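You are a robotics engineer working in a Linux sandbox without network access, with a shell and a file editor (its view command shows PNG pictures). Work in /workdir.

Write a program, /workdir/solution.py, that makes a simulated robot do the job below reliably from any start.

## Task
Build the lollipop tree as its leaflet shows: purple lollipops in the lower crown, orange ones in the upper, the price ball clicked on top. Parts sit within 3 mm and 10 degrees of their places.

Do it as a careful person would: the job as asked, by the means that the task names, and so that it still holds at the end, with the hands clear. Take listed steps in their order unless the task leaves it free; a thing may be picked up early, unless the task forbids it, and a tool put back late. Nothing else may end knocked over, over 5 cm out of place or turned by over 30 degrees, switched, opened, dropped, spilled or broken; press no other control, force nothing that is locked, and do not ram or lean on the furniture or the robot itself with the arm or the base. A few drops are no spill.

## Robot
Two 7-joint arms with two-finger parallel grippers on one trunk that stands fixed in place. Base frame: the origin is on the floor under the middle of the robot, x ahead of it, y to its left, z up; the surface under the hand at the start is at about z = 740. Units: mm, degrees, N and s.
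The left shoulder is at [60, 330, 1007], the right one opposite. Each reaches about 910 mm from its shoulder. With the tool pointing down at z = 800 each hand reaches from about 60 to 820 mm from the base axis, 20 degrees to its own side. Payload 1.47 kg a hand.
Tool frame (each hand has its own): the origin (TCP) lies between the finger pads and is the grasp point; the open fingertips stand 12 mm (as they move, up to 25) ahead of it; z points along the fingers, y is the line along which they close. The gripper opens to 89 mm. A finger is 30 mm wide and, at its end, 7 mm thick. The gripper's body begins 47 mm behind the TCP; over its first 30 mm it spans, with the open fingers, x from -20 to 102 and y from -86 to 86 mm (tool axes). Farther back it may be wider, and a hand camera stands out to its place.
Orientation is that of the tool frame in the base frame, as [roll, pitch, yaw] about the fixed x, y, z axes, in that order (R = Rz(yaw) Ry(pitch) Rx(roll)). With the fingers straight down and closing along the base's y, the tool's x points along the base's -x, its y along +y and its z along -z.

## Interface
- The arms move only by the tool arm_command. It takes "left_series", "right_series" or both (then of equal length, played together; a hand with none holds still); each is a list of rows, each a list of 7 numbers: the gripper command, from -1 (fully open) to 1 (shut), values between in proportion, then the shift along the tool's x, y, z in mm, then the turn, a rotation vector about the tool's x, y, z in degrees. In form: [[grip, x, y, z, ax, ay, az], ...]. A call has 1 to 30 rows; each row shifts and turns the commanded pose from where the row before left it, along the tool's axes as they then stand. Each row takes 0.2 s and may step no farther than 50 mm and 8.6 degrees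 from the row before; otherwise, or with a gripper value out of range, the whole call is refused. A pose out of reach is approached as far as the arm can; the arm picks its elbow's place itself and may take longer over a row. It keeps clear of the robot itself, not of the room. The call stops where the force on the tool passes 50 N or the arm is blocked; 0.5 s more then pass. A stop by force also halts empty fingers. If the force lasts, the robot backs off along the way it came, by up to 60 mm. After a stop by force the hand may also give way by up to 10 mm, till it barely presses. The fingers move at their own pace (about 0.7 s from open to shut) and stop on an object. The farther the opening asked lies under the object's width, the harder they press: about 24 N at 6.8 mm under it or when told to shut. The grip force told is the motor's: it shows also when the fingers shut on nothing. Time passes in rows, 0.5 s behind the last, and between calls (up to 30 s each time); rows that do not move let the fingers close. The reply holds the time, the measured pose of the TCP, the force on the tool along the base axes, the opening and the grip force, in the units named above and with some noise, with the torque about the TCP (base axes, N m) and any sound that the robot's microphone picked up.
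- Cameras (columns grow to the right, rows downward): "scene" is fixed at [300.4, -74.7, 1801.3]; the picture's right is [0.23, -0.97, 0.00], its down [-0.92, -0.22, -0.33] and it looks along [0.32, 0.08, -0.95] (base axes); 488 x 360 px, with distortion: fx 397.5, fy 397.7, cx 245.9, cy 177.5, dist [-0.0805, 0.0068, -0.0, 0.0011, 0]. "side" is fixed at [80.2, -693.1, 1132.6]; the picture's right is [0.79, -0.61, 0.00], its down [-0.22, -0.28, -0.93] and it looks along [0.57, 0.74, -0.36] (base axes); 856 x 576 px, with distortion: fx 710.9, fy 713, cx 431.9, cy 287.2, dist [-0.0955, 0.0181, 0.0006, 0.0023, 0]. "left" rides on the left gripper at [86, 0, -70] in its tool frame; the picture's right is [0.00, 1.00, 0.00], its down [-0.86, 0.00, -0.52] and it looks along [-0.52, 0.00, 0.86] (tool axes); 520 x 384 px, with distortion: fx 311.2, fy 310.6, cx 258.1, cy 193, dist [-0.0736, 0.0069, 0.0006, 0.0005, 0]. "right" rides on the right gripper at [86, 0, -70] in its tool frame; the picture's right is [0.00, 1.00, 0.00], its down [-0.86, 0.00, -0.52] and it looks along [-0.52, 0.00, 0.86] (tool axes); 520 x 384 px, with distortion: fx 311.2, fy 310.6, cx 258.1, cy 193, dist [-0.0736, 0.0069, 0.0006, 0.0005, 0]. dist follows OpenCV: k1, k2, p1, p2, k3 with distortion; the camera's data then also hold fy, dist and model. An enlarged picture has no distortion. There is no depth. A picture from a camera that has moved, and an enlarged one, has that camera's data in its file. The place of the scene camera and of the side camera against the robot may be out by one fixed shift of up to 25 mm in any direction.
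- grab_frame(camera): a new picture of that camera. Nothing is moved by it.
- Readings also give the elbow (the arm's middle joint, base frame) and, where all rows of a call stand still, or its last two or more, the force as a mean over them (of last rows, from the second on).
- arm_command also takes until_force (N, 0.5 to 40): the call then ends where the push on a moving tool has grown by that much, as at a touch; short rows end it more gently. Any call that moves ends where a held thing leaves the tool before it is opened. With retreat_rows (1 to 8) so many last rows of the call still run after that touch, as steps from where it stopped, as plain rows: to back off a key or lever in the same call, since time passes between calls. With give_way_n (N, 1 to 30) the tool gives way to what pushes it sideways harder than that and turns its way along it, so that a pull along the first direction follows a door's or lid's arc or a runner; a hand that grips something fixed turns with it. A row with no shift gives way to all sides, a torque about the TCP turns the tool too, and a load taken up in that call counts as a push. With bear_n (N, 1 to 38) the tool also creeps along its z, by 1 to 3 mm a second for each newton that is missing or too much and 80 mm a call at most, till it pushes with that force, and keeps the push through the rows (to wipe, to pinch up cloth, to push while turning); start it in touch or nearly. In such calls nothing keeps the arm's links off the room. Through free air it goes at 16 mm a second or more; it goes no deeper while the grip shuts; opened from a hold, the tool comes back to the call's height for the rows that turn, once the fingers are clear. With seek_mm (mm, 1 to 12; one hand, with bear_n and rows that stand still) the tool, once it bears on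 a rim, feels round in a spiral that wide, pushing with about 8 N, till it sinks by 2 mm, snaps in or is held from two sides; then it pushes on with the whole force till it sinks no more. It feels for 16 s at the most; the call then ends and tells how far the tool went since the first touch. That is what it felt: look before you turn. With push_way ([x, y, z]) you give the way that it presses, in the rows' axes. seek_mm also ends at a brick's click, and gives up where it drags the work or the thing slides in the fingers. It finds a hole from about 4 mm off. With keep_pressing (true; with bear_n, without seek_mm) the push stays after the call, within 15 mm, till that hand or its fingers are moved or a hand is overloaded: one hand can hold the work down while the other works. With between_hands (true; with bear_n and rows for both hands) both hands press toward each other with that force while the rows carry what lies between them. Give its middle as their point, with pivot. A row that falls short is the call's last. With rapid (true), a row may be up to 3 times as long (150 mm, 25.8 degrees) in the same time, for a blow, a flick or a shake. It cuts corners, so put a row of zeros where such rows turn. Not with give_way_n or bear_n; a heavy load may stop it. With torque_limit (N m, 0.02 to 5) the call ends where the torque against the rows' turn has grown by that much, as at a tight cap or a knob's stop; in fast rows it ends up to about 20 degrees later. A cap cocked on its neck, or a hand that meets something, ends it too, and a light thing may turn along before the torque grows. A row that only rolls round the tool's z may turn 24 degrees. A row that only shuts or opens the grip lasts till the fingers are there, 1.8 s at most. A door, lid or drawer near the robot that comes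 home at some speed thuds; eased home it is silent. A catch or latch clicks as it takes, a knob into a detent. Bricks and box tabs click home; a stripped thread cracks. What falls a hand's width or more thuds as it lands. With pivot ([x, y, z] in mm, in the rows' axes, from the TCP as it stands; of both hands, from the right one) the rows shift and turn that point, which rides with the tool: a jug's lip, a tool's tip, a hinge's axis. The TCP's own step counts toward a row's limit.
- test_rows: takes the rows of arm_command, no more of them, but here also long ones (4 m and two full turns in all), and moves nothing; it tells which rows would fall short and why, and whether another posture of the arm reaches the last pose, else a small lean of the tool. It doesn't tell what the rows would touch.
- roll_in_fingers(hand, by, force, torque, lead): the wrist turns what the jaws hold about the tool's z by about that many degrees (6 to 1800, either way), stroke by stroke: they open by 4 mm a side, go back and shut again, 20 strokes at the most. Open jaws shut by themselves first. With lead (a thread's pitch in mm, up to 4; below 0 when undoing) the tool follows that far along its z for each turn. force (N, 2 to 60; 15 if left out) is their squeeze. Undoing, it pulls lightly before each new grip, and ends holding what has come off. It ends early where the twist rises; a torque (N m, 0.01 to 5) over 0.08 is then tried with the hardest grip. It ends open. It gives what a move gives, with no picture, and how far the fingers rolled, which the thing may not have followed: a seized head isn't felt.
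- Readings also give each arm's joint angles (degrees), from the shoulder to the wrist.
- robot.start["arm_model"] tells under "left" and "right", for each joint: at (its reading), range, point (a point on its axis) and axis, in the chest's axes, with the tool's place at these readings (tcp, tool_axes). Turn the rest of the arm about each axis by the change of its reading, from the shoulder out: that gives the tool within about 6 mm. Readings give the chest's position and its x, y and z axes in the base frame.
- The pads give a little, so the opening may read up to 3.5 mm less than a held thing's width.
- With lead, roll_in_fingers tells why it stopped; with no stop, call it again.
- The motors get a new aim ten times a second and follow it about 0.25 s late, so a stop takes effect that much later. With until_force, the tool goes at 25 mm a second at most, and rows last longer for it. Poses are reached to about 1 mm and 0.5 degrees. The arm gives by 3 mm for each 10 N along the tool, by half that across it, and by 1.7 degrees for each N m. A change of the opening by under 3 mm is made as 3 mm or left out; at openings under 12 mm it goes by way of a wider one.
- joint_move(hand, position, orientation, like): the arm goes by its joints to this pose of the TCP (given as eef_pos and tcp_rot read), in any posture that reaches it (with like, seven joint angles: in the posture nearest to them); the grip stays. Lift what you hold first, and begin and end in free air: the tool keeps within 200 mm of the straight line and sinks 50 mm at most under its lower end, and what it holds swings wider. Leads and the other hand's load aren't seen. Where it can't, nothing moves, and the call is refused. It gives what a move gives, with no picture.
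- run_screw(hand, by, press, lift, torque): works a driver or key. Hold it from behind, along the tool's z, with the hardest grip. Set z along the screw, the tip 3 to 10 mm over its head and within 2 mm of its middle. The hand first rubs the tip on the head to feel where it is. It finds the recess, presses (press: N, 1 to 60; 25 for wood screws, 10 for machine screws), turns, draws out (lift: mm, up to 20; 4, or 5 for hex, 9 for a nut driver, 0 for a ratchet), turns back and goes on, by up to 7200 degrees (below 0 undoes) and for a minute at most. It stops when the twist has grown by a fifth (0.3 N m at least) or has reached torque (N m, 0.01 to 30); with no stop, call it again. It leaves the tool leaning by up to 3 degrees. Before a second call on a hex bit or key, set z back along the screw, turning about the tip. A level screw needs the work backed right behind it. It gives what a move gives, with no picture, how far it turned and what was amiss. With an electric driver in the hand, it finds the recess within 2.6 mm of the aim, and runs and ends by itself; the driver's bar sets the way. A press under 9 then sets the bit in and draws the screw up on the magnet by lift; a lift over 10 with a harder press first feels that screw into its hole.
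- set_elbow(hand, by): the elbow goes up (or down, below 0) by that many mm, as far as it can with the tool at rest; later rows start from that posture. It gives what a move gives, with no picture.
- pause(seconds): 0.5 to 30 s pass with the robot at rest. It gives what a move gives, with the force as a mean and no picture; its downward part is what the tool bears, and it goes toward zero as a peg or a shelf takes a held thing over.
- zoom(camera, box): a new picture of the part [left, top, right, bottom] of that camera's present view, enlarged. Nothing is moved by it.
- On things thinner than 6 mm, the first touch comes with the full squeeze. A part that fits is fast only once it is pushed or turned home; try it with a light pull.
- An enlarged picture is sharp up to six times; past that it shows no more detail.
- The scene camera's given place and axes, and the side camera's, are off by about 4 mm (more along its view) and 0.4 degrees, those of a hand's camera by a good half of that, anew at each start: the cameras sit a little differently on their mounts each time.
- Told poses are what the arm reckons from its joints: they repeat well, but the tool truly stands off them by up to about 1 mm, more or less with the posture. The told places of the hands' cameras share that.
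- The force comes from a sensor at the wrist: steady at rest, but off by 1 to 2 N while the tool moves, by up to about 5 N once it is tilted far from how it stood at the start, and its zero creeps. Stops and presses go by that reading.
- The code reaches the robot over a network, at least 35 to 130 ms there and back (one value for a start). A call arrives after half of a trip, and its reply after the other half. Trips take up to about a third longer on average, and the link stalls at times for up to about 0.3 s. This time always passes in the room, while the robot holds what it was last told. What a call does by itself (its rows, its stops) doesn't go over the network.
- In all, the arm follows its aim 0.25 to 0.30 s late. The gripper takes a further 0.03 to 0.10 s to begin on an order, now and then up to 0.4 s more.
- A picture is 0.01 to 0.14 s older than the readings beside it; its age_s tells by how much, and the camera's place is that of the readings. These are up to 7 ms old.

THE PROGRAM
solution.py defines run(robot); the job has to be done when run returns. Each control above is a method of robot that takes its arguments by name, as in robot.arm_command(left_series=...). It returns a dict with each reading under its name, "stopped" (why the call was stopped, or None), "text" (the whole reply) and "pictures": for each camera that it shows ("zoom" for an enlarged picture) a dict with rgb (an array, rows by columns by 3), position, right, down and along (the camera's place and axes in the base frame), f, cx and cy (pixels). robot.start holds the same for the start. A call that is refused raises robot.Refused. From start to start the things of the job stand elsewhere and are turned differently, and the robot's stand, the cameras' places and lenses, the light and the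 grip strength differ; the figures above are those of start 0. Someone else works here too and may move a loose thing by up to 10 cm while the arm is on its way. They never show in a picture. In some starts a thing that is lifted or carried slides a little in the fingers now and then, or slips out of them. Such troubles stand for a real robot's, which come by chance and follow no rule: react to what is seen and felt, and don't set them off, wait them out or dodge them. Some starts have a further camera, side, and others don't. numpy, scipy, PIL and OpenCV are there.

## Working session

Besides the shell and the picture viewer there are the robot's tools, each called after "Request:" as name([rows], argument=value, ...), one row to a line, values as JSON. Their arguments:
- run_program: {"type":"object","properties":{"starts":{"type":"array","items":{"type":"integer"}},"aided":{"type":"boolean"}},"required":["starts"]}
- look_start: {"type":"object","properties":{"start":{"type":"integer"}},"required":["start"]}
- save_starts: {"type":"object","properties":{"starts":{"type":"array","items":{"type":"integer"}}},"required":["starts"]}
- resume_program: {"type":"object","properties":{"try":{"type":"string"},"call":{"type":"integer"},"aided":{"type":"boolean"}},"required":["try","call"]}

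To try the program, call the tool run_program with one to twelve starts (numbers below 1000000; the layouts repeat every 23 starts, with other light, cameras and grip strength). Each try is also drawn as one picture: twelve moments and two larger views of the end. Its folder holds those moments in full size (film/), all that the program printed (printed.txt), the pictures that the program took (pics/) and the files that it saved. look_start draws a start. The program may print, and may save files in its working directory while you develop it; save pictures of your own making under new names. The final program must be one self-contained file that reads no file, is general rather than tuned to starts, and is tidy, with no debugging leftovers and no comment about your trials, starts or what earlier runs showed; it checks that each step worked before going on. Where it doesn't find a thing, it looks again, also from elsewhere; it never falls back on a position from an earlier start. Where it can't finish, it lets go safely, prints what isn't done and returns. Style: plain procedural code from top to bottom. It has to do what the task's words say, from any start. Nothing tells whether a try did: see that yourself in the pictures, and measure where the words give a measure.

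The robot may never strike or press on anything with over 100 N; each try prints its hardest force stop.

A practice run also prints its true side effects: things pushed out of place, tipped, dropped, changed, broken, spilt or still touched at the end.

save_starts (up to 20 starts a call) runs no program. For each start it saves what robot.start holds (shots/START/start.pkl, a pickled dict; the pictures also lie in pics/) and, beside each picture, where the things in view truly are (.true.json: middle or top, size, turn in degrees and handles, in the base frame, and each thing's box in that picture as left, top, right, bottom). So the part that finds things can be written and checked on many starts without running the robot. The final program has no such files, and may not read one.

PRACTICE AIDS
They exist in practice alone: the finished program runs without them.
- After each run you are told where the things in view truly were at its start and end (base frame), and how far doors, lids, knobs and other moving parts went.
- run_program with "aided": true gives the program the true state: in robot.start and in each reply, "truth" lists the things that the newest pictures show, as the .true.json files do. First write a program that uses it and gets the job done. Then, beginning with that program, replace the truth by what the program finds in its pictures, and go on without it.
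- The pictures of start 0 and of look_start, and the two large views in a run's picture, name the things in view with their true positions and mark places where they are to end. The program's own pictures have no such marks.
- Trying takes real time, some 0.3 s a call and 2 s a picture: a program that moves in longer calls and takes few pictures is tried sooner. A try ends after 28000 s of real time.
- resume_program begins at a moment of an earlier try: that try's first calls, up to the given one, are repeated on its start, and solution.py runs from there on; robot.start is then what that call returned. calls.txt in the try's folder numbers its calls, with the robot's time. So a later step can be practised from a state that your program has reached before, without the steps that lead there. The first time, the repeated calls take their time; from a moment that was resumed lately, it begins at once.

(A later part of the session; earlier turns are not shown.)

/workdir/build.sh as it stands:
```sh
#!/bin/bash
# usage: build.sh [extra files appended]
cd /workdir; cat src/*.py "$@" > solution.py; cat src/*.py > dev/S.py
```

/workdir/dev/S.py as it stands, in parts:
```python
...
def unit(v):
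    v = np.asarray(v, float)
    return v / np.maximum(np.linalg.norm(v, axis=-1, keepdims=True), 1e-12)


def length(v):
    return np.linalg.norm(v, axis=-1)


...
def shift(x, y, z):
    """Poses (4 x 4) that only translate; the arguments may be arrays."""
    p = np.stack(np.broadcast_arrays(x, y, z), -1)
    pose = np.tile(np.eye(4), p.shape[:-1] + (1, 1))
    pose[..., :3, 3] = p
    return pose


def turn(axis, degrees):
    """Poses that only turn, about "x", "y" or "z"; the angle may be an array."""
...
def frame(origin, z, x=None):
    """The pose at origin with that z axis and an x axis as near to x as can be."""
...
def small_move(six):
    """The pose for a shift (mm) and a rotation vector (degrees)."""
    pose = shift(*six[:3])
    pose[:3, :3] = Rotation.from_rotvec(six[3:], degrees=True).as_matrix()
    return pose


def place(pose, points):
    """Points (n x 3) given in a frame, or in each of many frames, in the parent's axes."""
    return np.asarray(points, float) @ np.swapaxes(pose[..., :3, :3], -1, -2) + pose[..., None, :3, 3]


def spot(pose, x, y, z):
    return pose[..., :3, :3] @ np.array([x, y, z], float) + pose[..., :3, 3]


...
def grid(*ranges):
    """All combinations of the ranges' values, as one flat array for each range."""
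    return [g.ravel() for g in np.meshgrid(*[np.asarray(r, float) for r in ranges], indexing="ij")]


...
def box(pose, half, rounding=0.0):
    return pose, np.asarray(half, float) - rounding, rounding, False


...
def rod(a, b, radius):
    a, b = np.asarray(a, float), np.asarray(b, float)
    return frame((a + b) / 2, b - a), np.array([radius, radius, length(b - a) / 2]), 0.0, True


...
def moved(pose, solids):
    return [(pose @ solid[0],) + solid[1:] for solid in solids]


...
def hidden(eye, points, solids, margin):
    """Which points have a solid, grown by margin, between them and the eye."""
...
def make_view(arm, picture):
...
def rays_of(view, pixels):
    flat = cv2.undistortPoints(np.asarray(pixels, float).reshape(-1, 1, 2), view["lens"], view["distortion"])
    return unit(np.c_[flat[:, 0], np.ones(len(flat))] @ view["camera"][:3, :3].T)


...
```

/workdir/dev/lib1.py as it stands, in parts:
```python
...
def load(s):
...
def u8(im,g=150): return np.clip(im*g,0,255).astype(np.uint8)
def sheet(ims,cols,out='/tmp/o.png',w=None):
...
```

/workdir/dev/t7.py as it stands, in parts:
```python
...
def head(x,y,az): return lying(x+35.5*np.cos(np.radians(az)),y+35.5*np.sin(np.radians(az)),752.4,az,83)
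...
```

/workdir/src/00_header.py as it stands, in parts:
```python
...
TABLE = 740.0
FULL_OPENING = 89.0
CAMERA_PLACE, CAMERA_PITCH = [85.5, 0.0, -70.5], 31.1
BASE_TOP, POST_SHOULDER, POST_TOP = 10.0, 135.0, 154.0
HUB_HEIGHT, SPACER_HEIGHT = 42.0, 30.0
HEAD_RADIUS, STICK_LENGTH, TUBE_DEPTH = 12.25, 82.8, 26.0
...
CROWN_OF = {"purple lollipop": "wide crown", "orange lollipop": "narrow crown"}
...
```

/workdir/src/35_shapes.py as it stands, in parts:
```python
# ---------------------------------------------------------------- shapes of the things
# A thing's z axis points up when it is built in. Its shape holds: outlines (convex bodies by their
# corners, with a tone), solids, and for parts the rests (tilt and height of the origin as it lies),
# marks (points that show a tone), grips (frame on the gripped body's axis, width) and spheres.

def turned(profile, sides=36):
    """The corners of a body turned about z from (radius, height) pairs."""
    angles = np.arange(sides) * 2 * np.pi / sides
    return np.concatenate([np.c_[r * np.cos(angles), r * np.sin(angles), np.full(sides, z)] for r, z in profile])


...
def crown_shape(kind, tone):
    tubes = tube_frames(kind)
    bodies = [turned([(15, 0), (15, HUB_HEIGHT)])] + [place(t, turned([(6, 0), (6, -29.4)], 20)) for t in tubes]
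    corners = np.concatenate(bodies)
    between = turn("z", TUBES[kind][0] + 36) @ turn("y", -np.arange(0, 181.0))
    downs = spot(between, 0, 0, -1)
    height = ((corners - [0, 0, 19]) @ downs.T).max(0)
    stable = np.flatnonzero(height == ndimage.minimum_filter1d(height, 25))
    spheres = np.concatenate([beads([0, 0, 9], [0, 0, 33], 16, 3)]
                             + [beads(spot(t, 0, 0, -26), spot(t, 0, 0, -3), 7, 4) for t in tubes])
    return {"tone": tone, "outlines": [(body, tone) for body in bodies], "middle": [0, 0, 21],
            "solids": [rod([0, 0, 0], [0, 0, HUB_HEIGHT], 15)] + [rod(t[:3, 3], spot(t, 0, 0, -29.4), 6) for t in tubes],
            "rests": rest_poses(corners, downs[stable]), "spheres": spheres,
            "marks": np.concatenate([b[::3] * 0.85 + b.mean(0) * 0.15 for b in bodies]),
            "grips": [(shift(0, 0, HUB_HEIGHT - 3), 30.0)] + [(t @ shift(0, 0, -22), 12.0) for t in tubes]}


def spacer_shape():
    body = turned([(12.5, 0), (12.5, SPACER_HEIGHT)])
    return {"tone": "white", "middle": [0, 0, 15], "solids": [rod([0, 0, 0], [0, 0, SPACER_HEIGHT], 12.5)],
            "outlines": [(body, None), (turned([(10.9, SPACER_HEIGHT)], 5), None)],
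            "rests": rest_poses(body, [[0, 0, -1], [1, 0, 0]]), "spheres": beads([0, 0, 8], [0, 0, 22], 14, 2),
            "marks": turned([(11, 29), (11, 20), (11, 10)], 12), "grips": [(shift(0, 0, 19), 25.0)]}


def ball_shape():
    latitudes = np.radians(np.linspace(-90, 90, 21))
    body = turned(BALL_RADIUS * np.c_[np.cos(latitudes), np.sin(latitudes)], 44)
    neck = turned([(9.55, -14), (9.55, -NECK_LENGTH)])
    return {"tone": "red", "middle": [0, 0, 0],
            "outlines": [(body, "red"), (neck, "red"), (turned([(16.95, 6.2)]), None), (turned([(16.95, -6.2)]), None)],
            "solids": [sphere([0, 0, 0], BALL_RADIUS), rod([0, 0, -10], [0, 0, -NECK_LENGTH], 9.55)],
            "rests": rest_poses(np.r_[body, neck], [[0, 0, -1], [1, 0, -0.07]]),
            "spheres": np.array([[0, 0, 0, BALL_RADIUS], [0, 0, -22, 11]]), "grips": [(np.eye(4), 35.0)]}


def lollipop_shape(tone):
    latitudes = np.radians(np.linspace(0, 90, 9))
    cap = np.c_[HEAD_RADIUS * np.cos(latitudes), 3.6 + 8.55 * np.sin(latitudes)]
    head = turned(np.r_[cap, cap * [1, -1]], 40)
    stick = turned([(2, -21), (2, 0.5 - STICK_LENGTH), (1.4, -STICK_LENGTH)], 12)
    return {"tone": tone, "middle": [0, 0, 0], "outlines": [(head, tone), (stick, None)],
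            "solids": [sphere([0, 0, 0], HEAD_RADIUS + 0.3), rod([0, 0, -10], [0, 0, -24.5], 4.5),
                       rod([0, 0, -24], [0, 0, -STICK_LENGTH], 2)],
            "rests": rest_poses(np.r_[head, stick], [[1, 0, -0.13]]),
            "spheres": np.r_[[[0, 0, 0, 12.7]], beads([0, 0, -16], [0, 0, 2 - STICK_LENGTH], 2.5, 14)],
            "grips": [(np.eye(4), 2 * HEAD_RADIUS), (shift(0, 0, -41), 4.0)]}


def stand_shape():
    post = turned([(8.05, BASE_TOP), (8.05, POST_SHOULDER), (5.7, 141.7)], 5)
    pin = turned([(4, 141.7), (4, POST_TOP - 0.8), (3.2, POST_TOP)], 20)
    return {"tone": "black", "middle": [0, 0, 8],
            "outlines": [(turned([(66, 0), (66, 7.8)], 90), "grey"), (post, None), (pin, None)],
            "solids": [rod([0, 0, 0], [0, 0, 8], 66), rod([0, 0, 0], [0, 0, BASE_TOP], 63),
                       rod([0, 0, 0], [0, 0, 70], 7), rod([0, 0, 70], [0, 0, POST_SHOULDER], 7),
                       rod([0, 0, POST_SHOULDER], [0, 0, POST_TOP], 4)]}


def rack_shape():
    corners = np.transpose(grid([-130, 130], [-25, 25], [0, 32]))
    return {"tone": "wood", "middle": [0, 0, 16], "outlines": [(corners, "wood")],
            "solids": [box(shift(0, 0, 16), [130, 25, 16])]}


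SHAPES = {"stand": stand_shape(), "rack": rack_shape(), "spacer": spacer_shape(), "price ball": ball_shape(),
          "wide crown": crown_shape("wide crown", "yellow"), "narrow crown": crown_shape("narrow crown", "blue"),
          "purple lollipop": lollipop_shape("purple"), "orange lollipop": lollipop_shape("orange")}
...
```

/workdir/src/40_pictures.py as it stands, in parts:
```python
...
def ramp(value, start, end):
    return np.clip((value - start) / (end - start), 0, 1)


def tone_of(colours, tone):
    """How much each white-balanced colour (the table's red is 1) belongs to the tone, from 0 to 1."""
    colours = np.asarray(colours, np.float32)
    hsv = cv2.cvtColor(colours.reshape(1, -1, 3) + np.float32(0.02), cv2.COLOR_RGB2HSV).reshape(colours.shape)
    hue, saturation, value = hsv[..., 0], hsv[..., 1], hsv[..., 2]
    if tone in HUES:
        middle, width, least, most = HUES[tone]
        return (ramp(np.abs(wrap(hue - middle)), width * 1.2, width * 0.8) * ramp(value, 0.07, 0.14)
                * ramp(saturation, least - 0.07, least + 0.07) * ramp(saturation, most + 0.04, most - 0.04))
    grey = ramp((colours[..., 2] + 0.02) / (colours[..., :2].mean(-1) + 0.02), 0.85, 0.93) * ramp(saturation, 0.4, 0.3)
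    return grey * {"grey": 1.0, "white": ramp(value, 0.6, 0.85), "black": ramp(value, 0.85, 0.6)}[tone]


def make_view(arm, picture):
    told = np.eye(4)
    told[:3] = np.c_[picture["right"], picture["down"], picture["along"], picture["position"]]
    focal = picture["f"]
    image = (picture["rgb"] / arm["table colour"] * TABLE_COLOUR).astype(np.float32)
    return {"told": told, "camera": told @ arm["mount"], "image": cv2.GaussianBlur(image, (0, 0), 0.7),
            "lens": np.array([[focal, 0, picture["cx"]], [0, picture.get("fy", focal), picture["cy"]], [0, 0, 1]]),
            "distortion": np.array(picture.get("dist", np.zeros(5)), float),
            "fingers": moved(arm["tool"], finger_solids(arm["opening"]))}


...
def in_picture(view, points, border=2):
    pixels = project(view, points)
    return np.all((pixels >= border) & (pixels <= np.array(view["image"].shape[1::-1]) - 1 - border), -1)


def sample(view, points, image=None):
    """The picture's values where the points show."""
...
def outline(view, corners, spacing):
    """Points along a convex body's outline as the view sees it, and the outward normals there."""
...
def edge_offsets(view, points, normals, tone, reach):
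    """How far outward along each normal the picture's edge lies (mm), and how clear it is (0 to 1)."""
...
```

View /tmp/o.png

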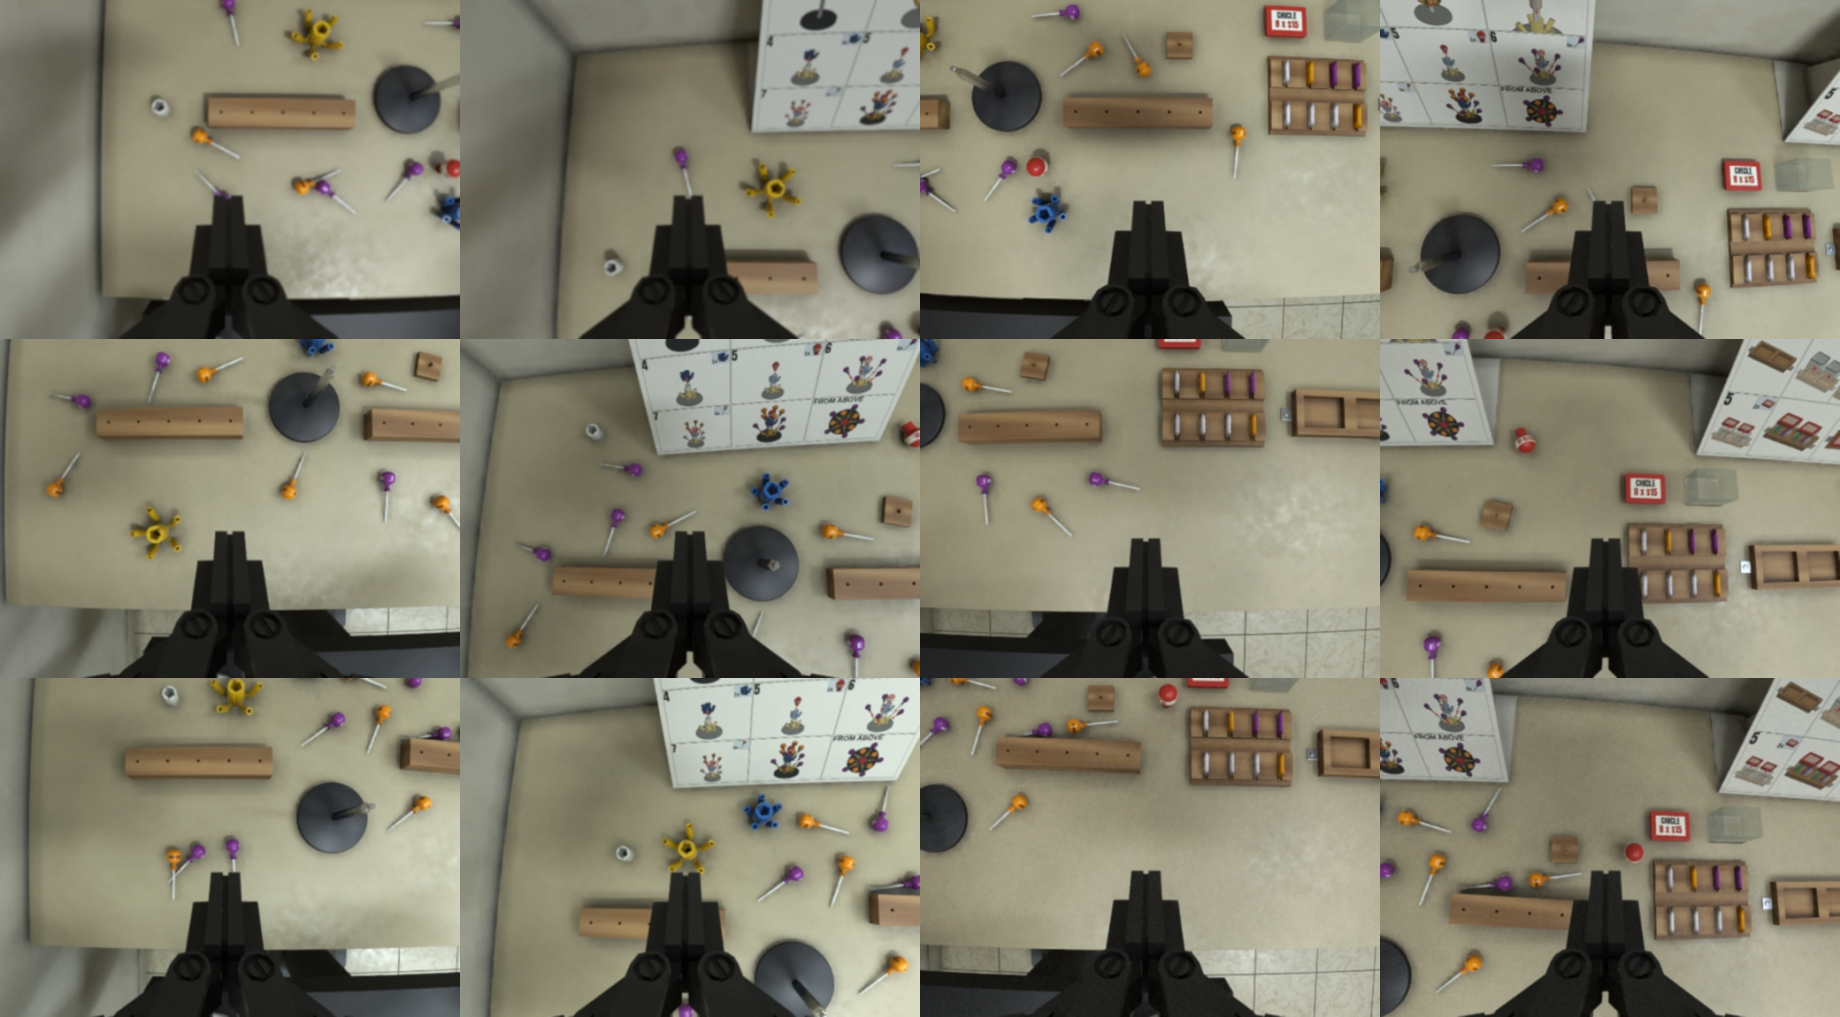

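```bash
cd /workdir && stat -c '%y %n' runs/007_start*/rec.pkl | sort | cut -c12-19,36- | tr '\n' ' '; python3 - <<'E'
p='src/35_shapes.py';s=open(p).read()
s=s.replace('''# A thing's z axis points up when it is built in. Its shape holds: outlines (convex bodies by their
# corners, with a tone), solids, and for parts the rests (tilt and height of the origin as it lies),
# marks (points that show a tone), grips (frame on the gripped body's axis, width) and spheres.''',
'''# A thing's z axis points up when it is built in. Its shape holds: the tone, middle and radius of its
# blob in a picture, outlines (convex bodies by their corners, with a tone), marks (points, the tone
# that they show and its weight), solids and rests (its poses on the table); for a part also spheres
# round it and grips (a frame on the gripped body's axis, and its width).''')
s=s.replace('''"middle": [0, 0, 21],''','''"middle": [0, 0, 21], "radius": 26,''')
s=s.replace('''"marks": np.concatenate([b[::3] * 0.85 + b.mean(0) * 0.15 for b in bodies]),''','''"marks": [(np.concatenate([b[::3] * 0.85 + b.mean(0) * 0.15 for b in bodies]), tone, 1)],''')
s=s.replace('''return {"tone": "white", "middle": [0, 0, 15], "solids": [rod([0, 0, 0], [0, 0, SPACER_HEIGHT], 12.5)],''','''corners = turned([(9.8, SPACER_HEIGHT)], 5)
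    return {"tone": "pale", "middle": [0, 0, 15], "radius": 14,
            "solids": [rod([0, 0, 0], [0, 0, SPACER_HEIGHT], 12.5)],''')
s=s.replace('''"marks": turned([(11, 29), (11, 20), (11, 10)], 12), "grips"''','''"marks": [(turned([(11.5, 29), (11.5, 15), (11.5, 2)], 12), "pale", 1),
                      (turned([(11.5, SPACER_HEIGHT)], 15), "light", 0.5),
                      (corners, "light", -0.2), (corners * [-1, 1, 1], "light", 0.2)],
            "grips"''')
s=s.replace('''return {"tone": "red", "middle": [0, 0, 0],''','''return {"tone": "red", "middle": [0, 0, 0], "radius": 18,
            "marks": [(turned([(13, 10), (7, 15), (8, -21), (8, -28)], 10), "red", 1),
                      (turned([(16.5, 0)], 12), "light", 0.1)],''')
s=s.replace('''    return {"tone": tone, "middle": [0, 0, 0], "outlines": [(head, tone), (stick, None)],''','''    axis = np.linspace([0, 0, -29], [0, 0, 3 - STICK_LENGTH], 12)
    return {"tone": tone, "middle": [0, 0, 0], "radius": HEAD_RADIUS, "outlines": [(head, tone), (stick, None)],
            "marks": [(0.85 * head[::23], tone, 1), (turned([(1.5, -15), (1.5, -21)], 4), tone, 0.5),
                      (axis, "light", 1), (np.r_[axis + [0, 4.5, 0], axis - [0, 4.5, 0]], "light", -1)],''')
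s=s.replace('''    return {"tone": "black", "middle": [0, 0, 8],''','''    corners = turned([(7.3, POST_SHOULDER)], 5)
    return {"tone": "black", "middle": [0, 0, 8], "radius": 66, "rests": [shift(0, 0, TABLE)],
            "marks": [(turned([(63, 8)], 30), "black", 1), (turned([(70, 4)], 30), "black", -1),
                      (corners, "light", 0.1), (corners * [-1, 1, 1], "light", -0.1)],''')
s=s.replace('''    return {"tone": "wood", "middle": [0, 0, 16], "outlines": [(corners, "wood")],
            "solids": [box(shift(0, 0, 16), [130, 25, 16])]}''','''    return {"middle": [0, 0, 16], "outlines": [(corners, "wood")], "solids": [box(shift(0, 0, 16), [130, 25, 16])]}''')
open(p,'w').write(s)
p='src/40_pictures.py';s=open(p).read()
a=s.index('    grey = ramp(');b=s.index('def make_view')
s=s[:a]+'''    blueness = (colours[..., 2] + 0.02) / (colours[..., :2].mean(-1) + 0.02)
    grey = ramp(blueness, 0.85, 0.93) * ramp(saturation, 0.4, 0.3)
    return {"grey": grey, "black": grey * ramp(value, 0.85, 0.6), "light": np.minimum(colours[..., 2], 1.5),
            "pale": ramp(blueness, 0.76, 1.02) * ramp(saturation, 0.35, 0.25)}[tone]


'''+s[b:]
open(p,'w').write(s)
E
cat > src/50_finding.py <<'E'


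# ---------------------------------------------------------------- fitting shapes to pictures

def edges_of(view, kind, pose, reach, blockers):
    """The points of a thing's outline that show: place, normal, the edge's offset, clearness, pixel size."""
    eye, own, found = view["camera"][:3, 3], moved(pose, SHAPES[kind]["solids"]), []
    for corners, tone in SHAPES[kind]["outlines"]:
        size = np.sort(np.ptp(corners, axis=0))[1]
        points, normals = outline(view, place(pose, corners), 0.8 + size / 25)
        beyond = points + (120 if tone else 0) * unit(points - eye)
        shows = in_picture(view, points, 4) & ~hidden(eye, beyond + 0.8 * normals, own, 0.0 if tone else -0.7)
        found.append(np.c_[(points, normals) + edge_offsets(view, points, normals, tone, reach)][shows])
    found = np.concatenate(found)
    found = found[~hidden(eye, found[:, :3], list(blockers) + view["fingers"], 1.0)]
    return found[:, :3], found[:, 3:6], found[:, 6], found[:, 7], found[:, 8]


def fit(views, kind, pose, spread, blockers=(), axes=np.eye(4), mount=(1e-4,) * 6, reach=3.0):
    """Moves a pose till the outlines meet the pictures' edges; returns it and the share that do.

    `spread` is how far it may shift and turn along the axes. Given a spread for the mount, the
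    camera's seat on the hand is fitted as well, and the views are corrected.
    """
    spread, change = np.r_[spread, mount], np.zeros(12)
    centre = frame(spot(pose, *SHAPES[kind]["middle"]), axes[:3, 2], axes[:3, 0])
    start, cameras = inv(centre) @ pose, [view["camera"] for view in views]
    for reach in np.maximum(reach * np.array([1, 0.7, 0.45, 0.3, 0.2, 0.1]), 0.8):
        rows, misses, weights, shares = [], [], [], []
        for view in views:
            points, normals, offsets, clear, pixel = edges_of(view, kind, pose, reach, blockers)
            levers = [(normals, centre, centre @ small_move(change[:6])), (-normals, view["camera"], view["camera"])]
            rows.append(np.hstack([np.c_[n @ on[:3, :3], np.radians(np.cross(points - at[:3, 3], n) @ on[:3, :3])]
                                   for n, on, at in levers]))
            misses.append(offsets + rows[-1] @ change)
            weights.append(clear / (0.3 + 0.7 * pixel) ** 2)
            meets = ramp(clear, 0.05, 0.3) * ramp(np.abs(offsets) - 0.6 * pixel, 0.8, 0.3)
            shares.append(meets.sum() / max(len(meets), 30))
        rows, misses, weights = map(np.concatenate, (rows, misses, weights))
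        for scale in reach * np.array([1.0, 0.6, 0.4, 0.3]):
            trusted = rows.T * weights / (1 + ((rows @ change - misses) / scale) ** 2) ** 2
            prior = np.diag(1 / (spread ** 2 + change ** 2 / 6))
            change = np.linalg.solve(trusted @ rows + prior, trusted @ misses)
        pose = centre @ small_move(change[:6]) @ start
        for view, camera in zip(views, cameras):
            view["camera"] = camera @ small_move(change[6:])
    return pose, min(shares)


def tone_map(view, tone):
    if tone not in view:
        view[tone] = tone_of(view["image"], tone).astype(np.float32)
    return view[tone]


def best_match(view, kind, poses):
    """The pose at which the thing's marks show their tones best."""
    scores = sum(weight * sample(view, place(poses, points), tone_map(view, tone)).mean(-1)
                 for points, tone, weight in SHAPES[kind]["marks"])
    return poses[np.argmax(scores)]


def match(view, kind, poses, spread, blockers=(), axes=np.eye(4)):
    """The best of many poses, fitted. A five-sided bore or post is sought once the body is placed."""
    pose, share = fit([view], kind, best_match(view, kind, poses), spread, blockers, axes)
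    if kind in ("spacer", "stand"):
        pose = best_match(view, kind, pose @ turn("z", np.arange(-36, 36, 2)))
        pose, share = fit([view], kind, pose, spread, blockers, axes, reach=1.0)
    return pose, share


def lying_spread(kind):
    lean = 5.0 if kind in CROWN_OF else 0.05 if kind in ("stand", "rack") else 0.7
    return [20, 20, 0.4, lean, lean, 30]


def match_lying(view, kind, point, blockers=()):
    """The pose and the share of a thing that lies, in any of its rests, where the point shows."""
    x, y, yaw = grid(range(-9, 10, 3), range(-9, 10, 3), range(0, 360, 5))
    eye, found = view["camera"][:3, 3], []
    for rest in SHAPES[kind]["rests"]:
        middle = spot(rest, *SHAPES[kind]["middle"])
        at = eye + (point - eye) * (middle[2] - eye[2]) / (point[2] - eye[2])
        poses = shift(at[0] + x, at[1] + y, 0) @ turn("z", yaw) @ shift(-middle[0], -middle[1], 0) @ rest
        found.append(match(view, kind, poses, lying_spread(kind), blockers))
    return max(found, key=lambda entry: entry[1])


# ---------------------------------------------------------------- the table from above

def table_points(height):
    """The map's points (rows along x, columns along y) at a height over the table."""
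    return np.stack(np.broadcast_arrays(MAP_X[:, None], MAP_Y, TABLE + height), -1)


def seen_on_map(view):
    if "seen" not in view:
        points = table_points(10)
        seen = in_picture(view, points)
        seen[seen] = ~hidden(view["camera"][:3, 3], points[seen], view["fingers"], 6.0)
        view["seen"] = seen
    return view["seen"]


def sightings(view, kind):
    """Points where a whole picture shows a blob of the thing's tone and size, the clearest first."""
    shape = SHAPES[kind]
    points = table_points(spot(shape["rests"][0], *shape["middle"])[2] - TABLE)
    seen, size = seen_on_map(view), shape["radius"] / MAP_STEP
    tone = np.zeros(seen.shape, np.float32)
    tone[seen] = sample(view, points[seen], tone_map(view, shape["tone"]))
    weighted = np.dstack([tone, seen]).astype(np.float32)
    inner, outer = (cv2.GaussianBlur(weighted, (0, 0), size * width) for width in (0.5, 1.3))
    blob = inner[..., 0] - outer[..., 0] / np.maximum(outer[..., 1], 0.01)
    peaks = (blob == ndimage.maximum_filter(blob, int(1.5 * size) | 1)) & (blob > 0.12) & (inner[..., 1] > 0.8)
    return points[peaks][np.argsort(-blob[peaks])], np.sort(blob[peaks])[::-1]


def mosaic(views, height):
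    """The table's colours from above, each from the view that sees it most steeply; NaN where none does."""
    points = table_points(height)
    colours, nearest = np.full(points.shape, np.nan, np.float32), np.full(points.shape[:2], np.inf)
    for view in views:
        distance = length(points - view["camera"][:3, 3])
        better = seen_on_map(view) & (distance < nearest)
        colours[better], nearest[better] = sample(view, points[better]), distance[better]
    return colours
E
python3 - <<'E'
p='/workdir/src/00_header.py';s=open(p).read()
s=s.replace('''FULL_OPENING = 89.0''','''MAP_STEP = 3.0
MAP_X, MAP_Y = np.arange(150, 1150, MAP_STEP), np.arange(-850, 850, MAP_STEP)
FULL_OPENING = 89.0''')
open(p,'w').write(s)
E
./build.sh dev/collect.py
cat > dev/t12.py <<'E'
from lib1 import *
ims=[]
NAME={'stand':'stand','spacer':'spacer','price ball':'ball','wide crown':'wide','narrow crown':'narrow','purple lollipop':'lollipop','orange lollipop':'lollipop'}
good={k:[] for k in NAME};bad={k:[] for k in NAME}
for s in range(12):
    cell,vs,truth=load(s)
    V=[v for l,v in vs if l[0]=='survey']
    t0=time.time()
    for k in NAME:
        C=np.array([t['centre'] for t in truth if NAME[k] in t['name'] and 'rack' not in t['name']])
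        for v in V:
            for p,b in zip(*sightings(v,k)):
                d=length(C[:,:2]-p[:2]);ok=(np.abs(d-35.5)<9).any() if 'lol' in k else d.min()<20
                (good if ok else bad)[k].append(b)
    m=mosaic(V,0);ims.append(u8(np.nan_to_num(m))[::-1,::-1])
print(time.time()-t0)
for k in NAME: print(k,len(good[k]),np.percentile(good[k],[0,5,25,50]),len(bad[k]),np.percentile(bad[k]+[0],[50,75,95,100]))
sheet(ims[:9],3)
E
cd dev; python3 t12.py
```

```text
08:32:26 runs/007_start3/rec.pkl 08:32:28 runs/007_start7/rec.pkl 08:32:30 runs/007_start1/rec.pkl 08:32:32 runs/007_start4/rec.pkl 08:32:57 runs/007_start10/rec.pkl 08:32:58 runs/007_start8/rec.pkl 08:32:58 runs/007_start9/rec.pkl 08:33:02 runs/007_start5/rec.pkl 08:33:30 runs/007_start11/rec.pkl 08:33:32 runs/007_start6/rec.pkl 0.6901674270629883
stand 36 [0.42 0.46 0.49 0.54] 85 [0.22 0.27 0.35 0.5 ]
spacer 17 [0.17 0.19 0.27 0.31] 1336 [0.16 0.2  0.33 0.44]
price ball 19 [0.18 0.28 0.47 0.54] 128 [0.22 0.29 0.33 0.43]
wide crown 20 [0.32 0.35 0.41 0.46] 6 [0.15 0.21 0.33 0.36]
narrow crown 27 [0.31 0.37 0.51 0.54] 16 [0.13 0.14 0.16 0.17]
purple lollipop 109 [0.36 0.46 0.55 0.57] 56 [0.41 0.44 0.48 0.49]
orange lollipop 121 [0.37 0.42 0.51 0.55] 79 [0.46 0.49 0.5  0.53]
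```

View /tmp/o.png

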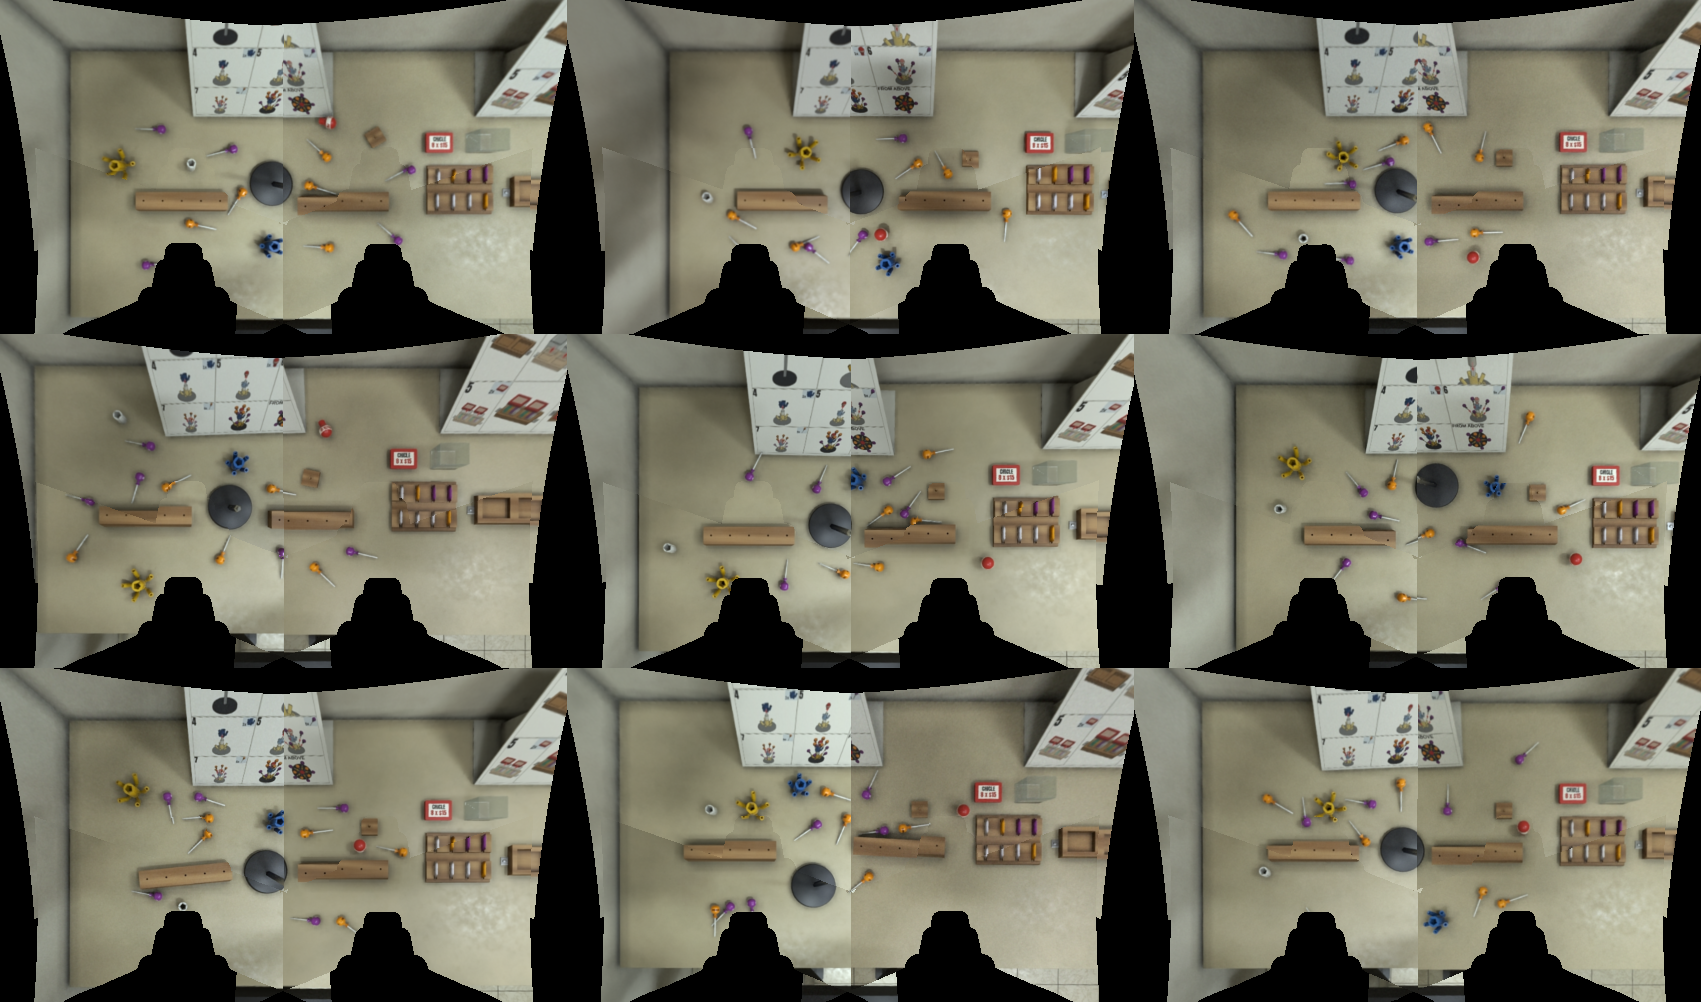

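```bash
cd /workdir/dev && cat > t13.py <<'E'
from lib1 import *
d=pickle.load(open('/workdir/shots/1/start.pkl','rb'))
a={'table colour':np.ones(3),'mount':np.eye(4)}
v1,v2=[make_view(a,d['pictures'][c]) for c in('scene','side')]
for p,q in [((430,40),(513,60)),((650,120),(714,94)),((397,168),(448,213)),((589,238),(633,288))]:
    r1=rays_of(v1,np.array(p)*[488/800,360/560])[0];r2=rays_of(v2,np.array(q)*[856/800,576/560])[0]
    e1,e2=v1['camera'][:3,3],v2['camera'][:3,3]
    t=np.linalg.lstsq(np.c_[r1,-r2],e2-e1,rcond=None)[0];print(e1+t[0]*r1,e2+t[1]*r2)
ims=[]
for s in (1,3,5,7,9,10):
    cell,vs,truth=load(s)
    V=[v for l,v in vs if l[0]=='survey']
    m=np.nan_to_num(mosaic(V,0));m2=np.nan_to_num(mosaic(V,20))
    ims.append(u8(np.dstack([tone_of(m2,'wood'),tone_of(m2,'red'),tone_of(m,'pale')]),255)[::-1,::-1])
sheet(ims,3)
E
python3 t13.py
```

```text
Traceback (most recent call last):
  File "/workdir/dev/t13.py", line 4, in <module>
    v1,v2=[make_view(a,d['pictures'][c]) for c in('scene','side')]
           ~~~~~~~~~^^^^^^^^^^^^^^^^^^^^
  File "/workdir/dev/S.py", line 441, in make_view
    "fingers": moved(arm["tool"], finger_solids(arm["opening"]))}
                     ~~~^^^^^^^^
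KeyError: 'tool'
```

View /tmp/o.png

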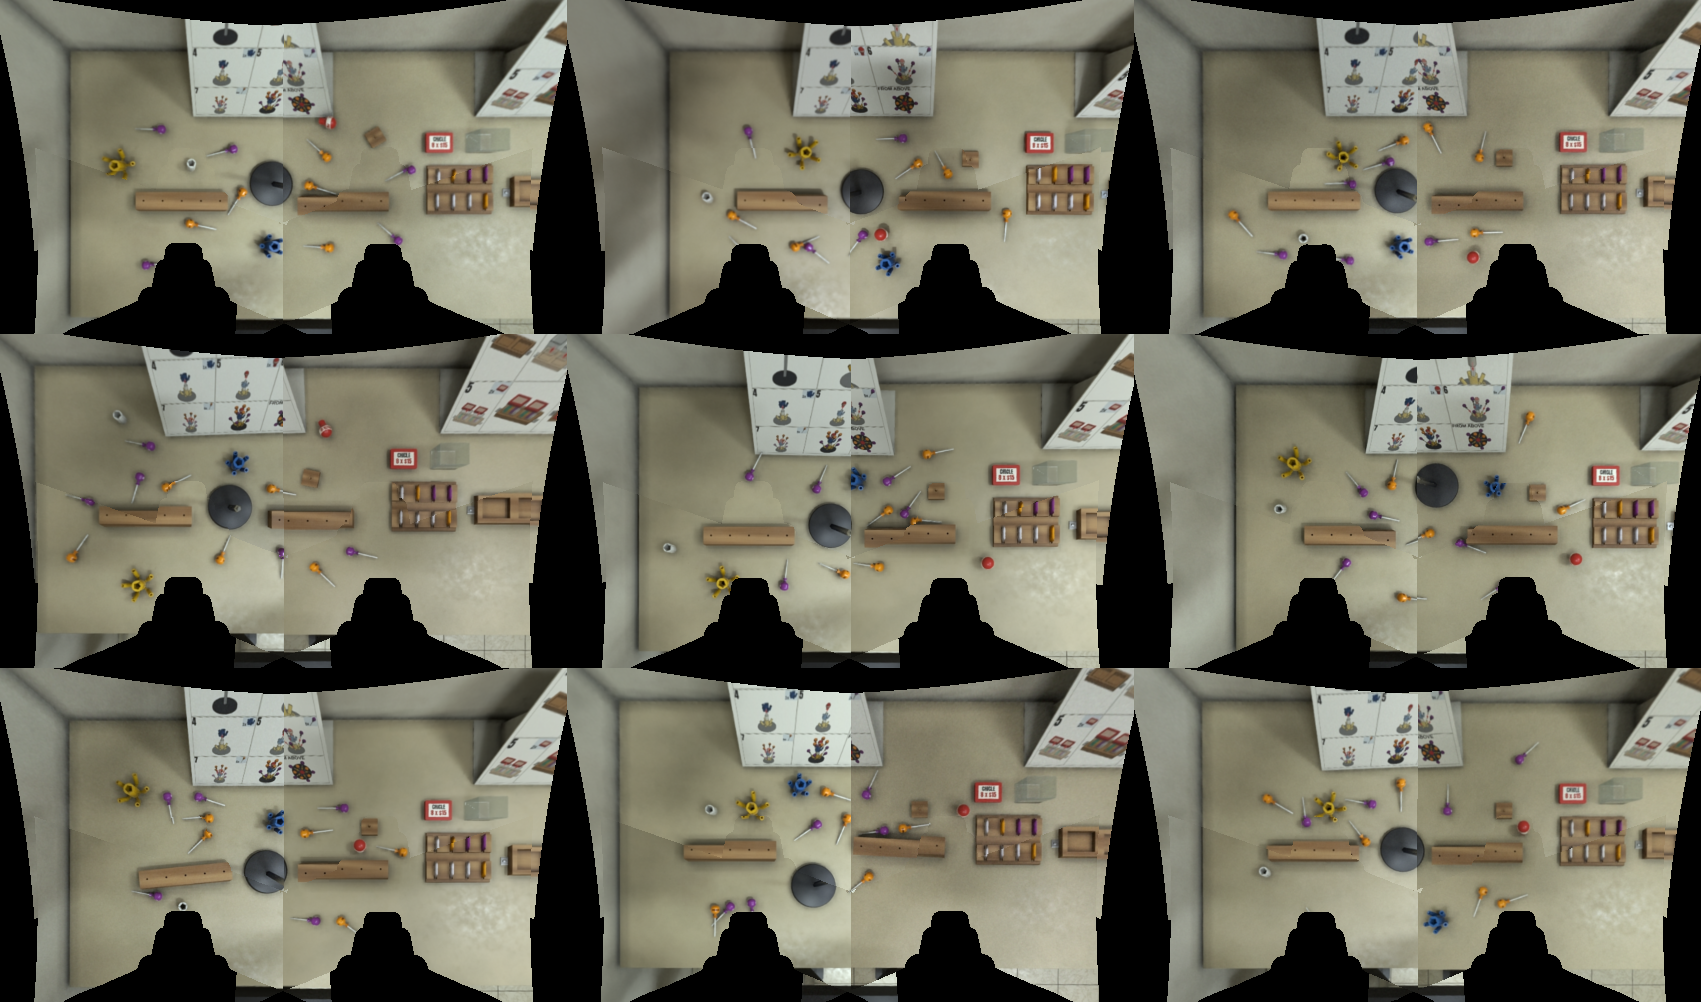

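```bash
cd /workdir/dev && sed -i "s/'mount':np.eye(4)}/'mount':np.eye(4),'tool':np.eye(4),'opening':0}/" t13.py && sed -i 's/sheet(ims,3)/sheet(ims,3,w=480)/' t13.py && python3 t13.py
```

```text
[ 968.44  166.95 1011.66] [ 964.55  170.4  1009.85]
[ 963.59 -253.21 1010.13] [ 963.72 -253.4  1010.24]
[816.63 168.73 740.84] [814.4  170.22 740.15]
[ 816.31 -255.23  749.01] [ 821.9  -261.11  752.11]
```

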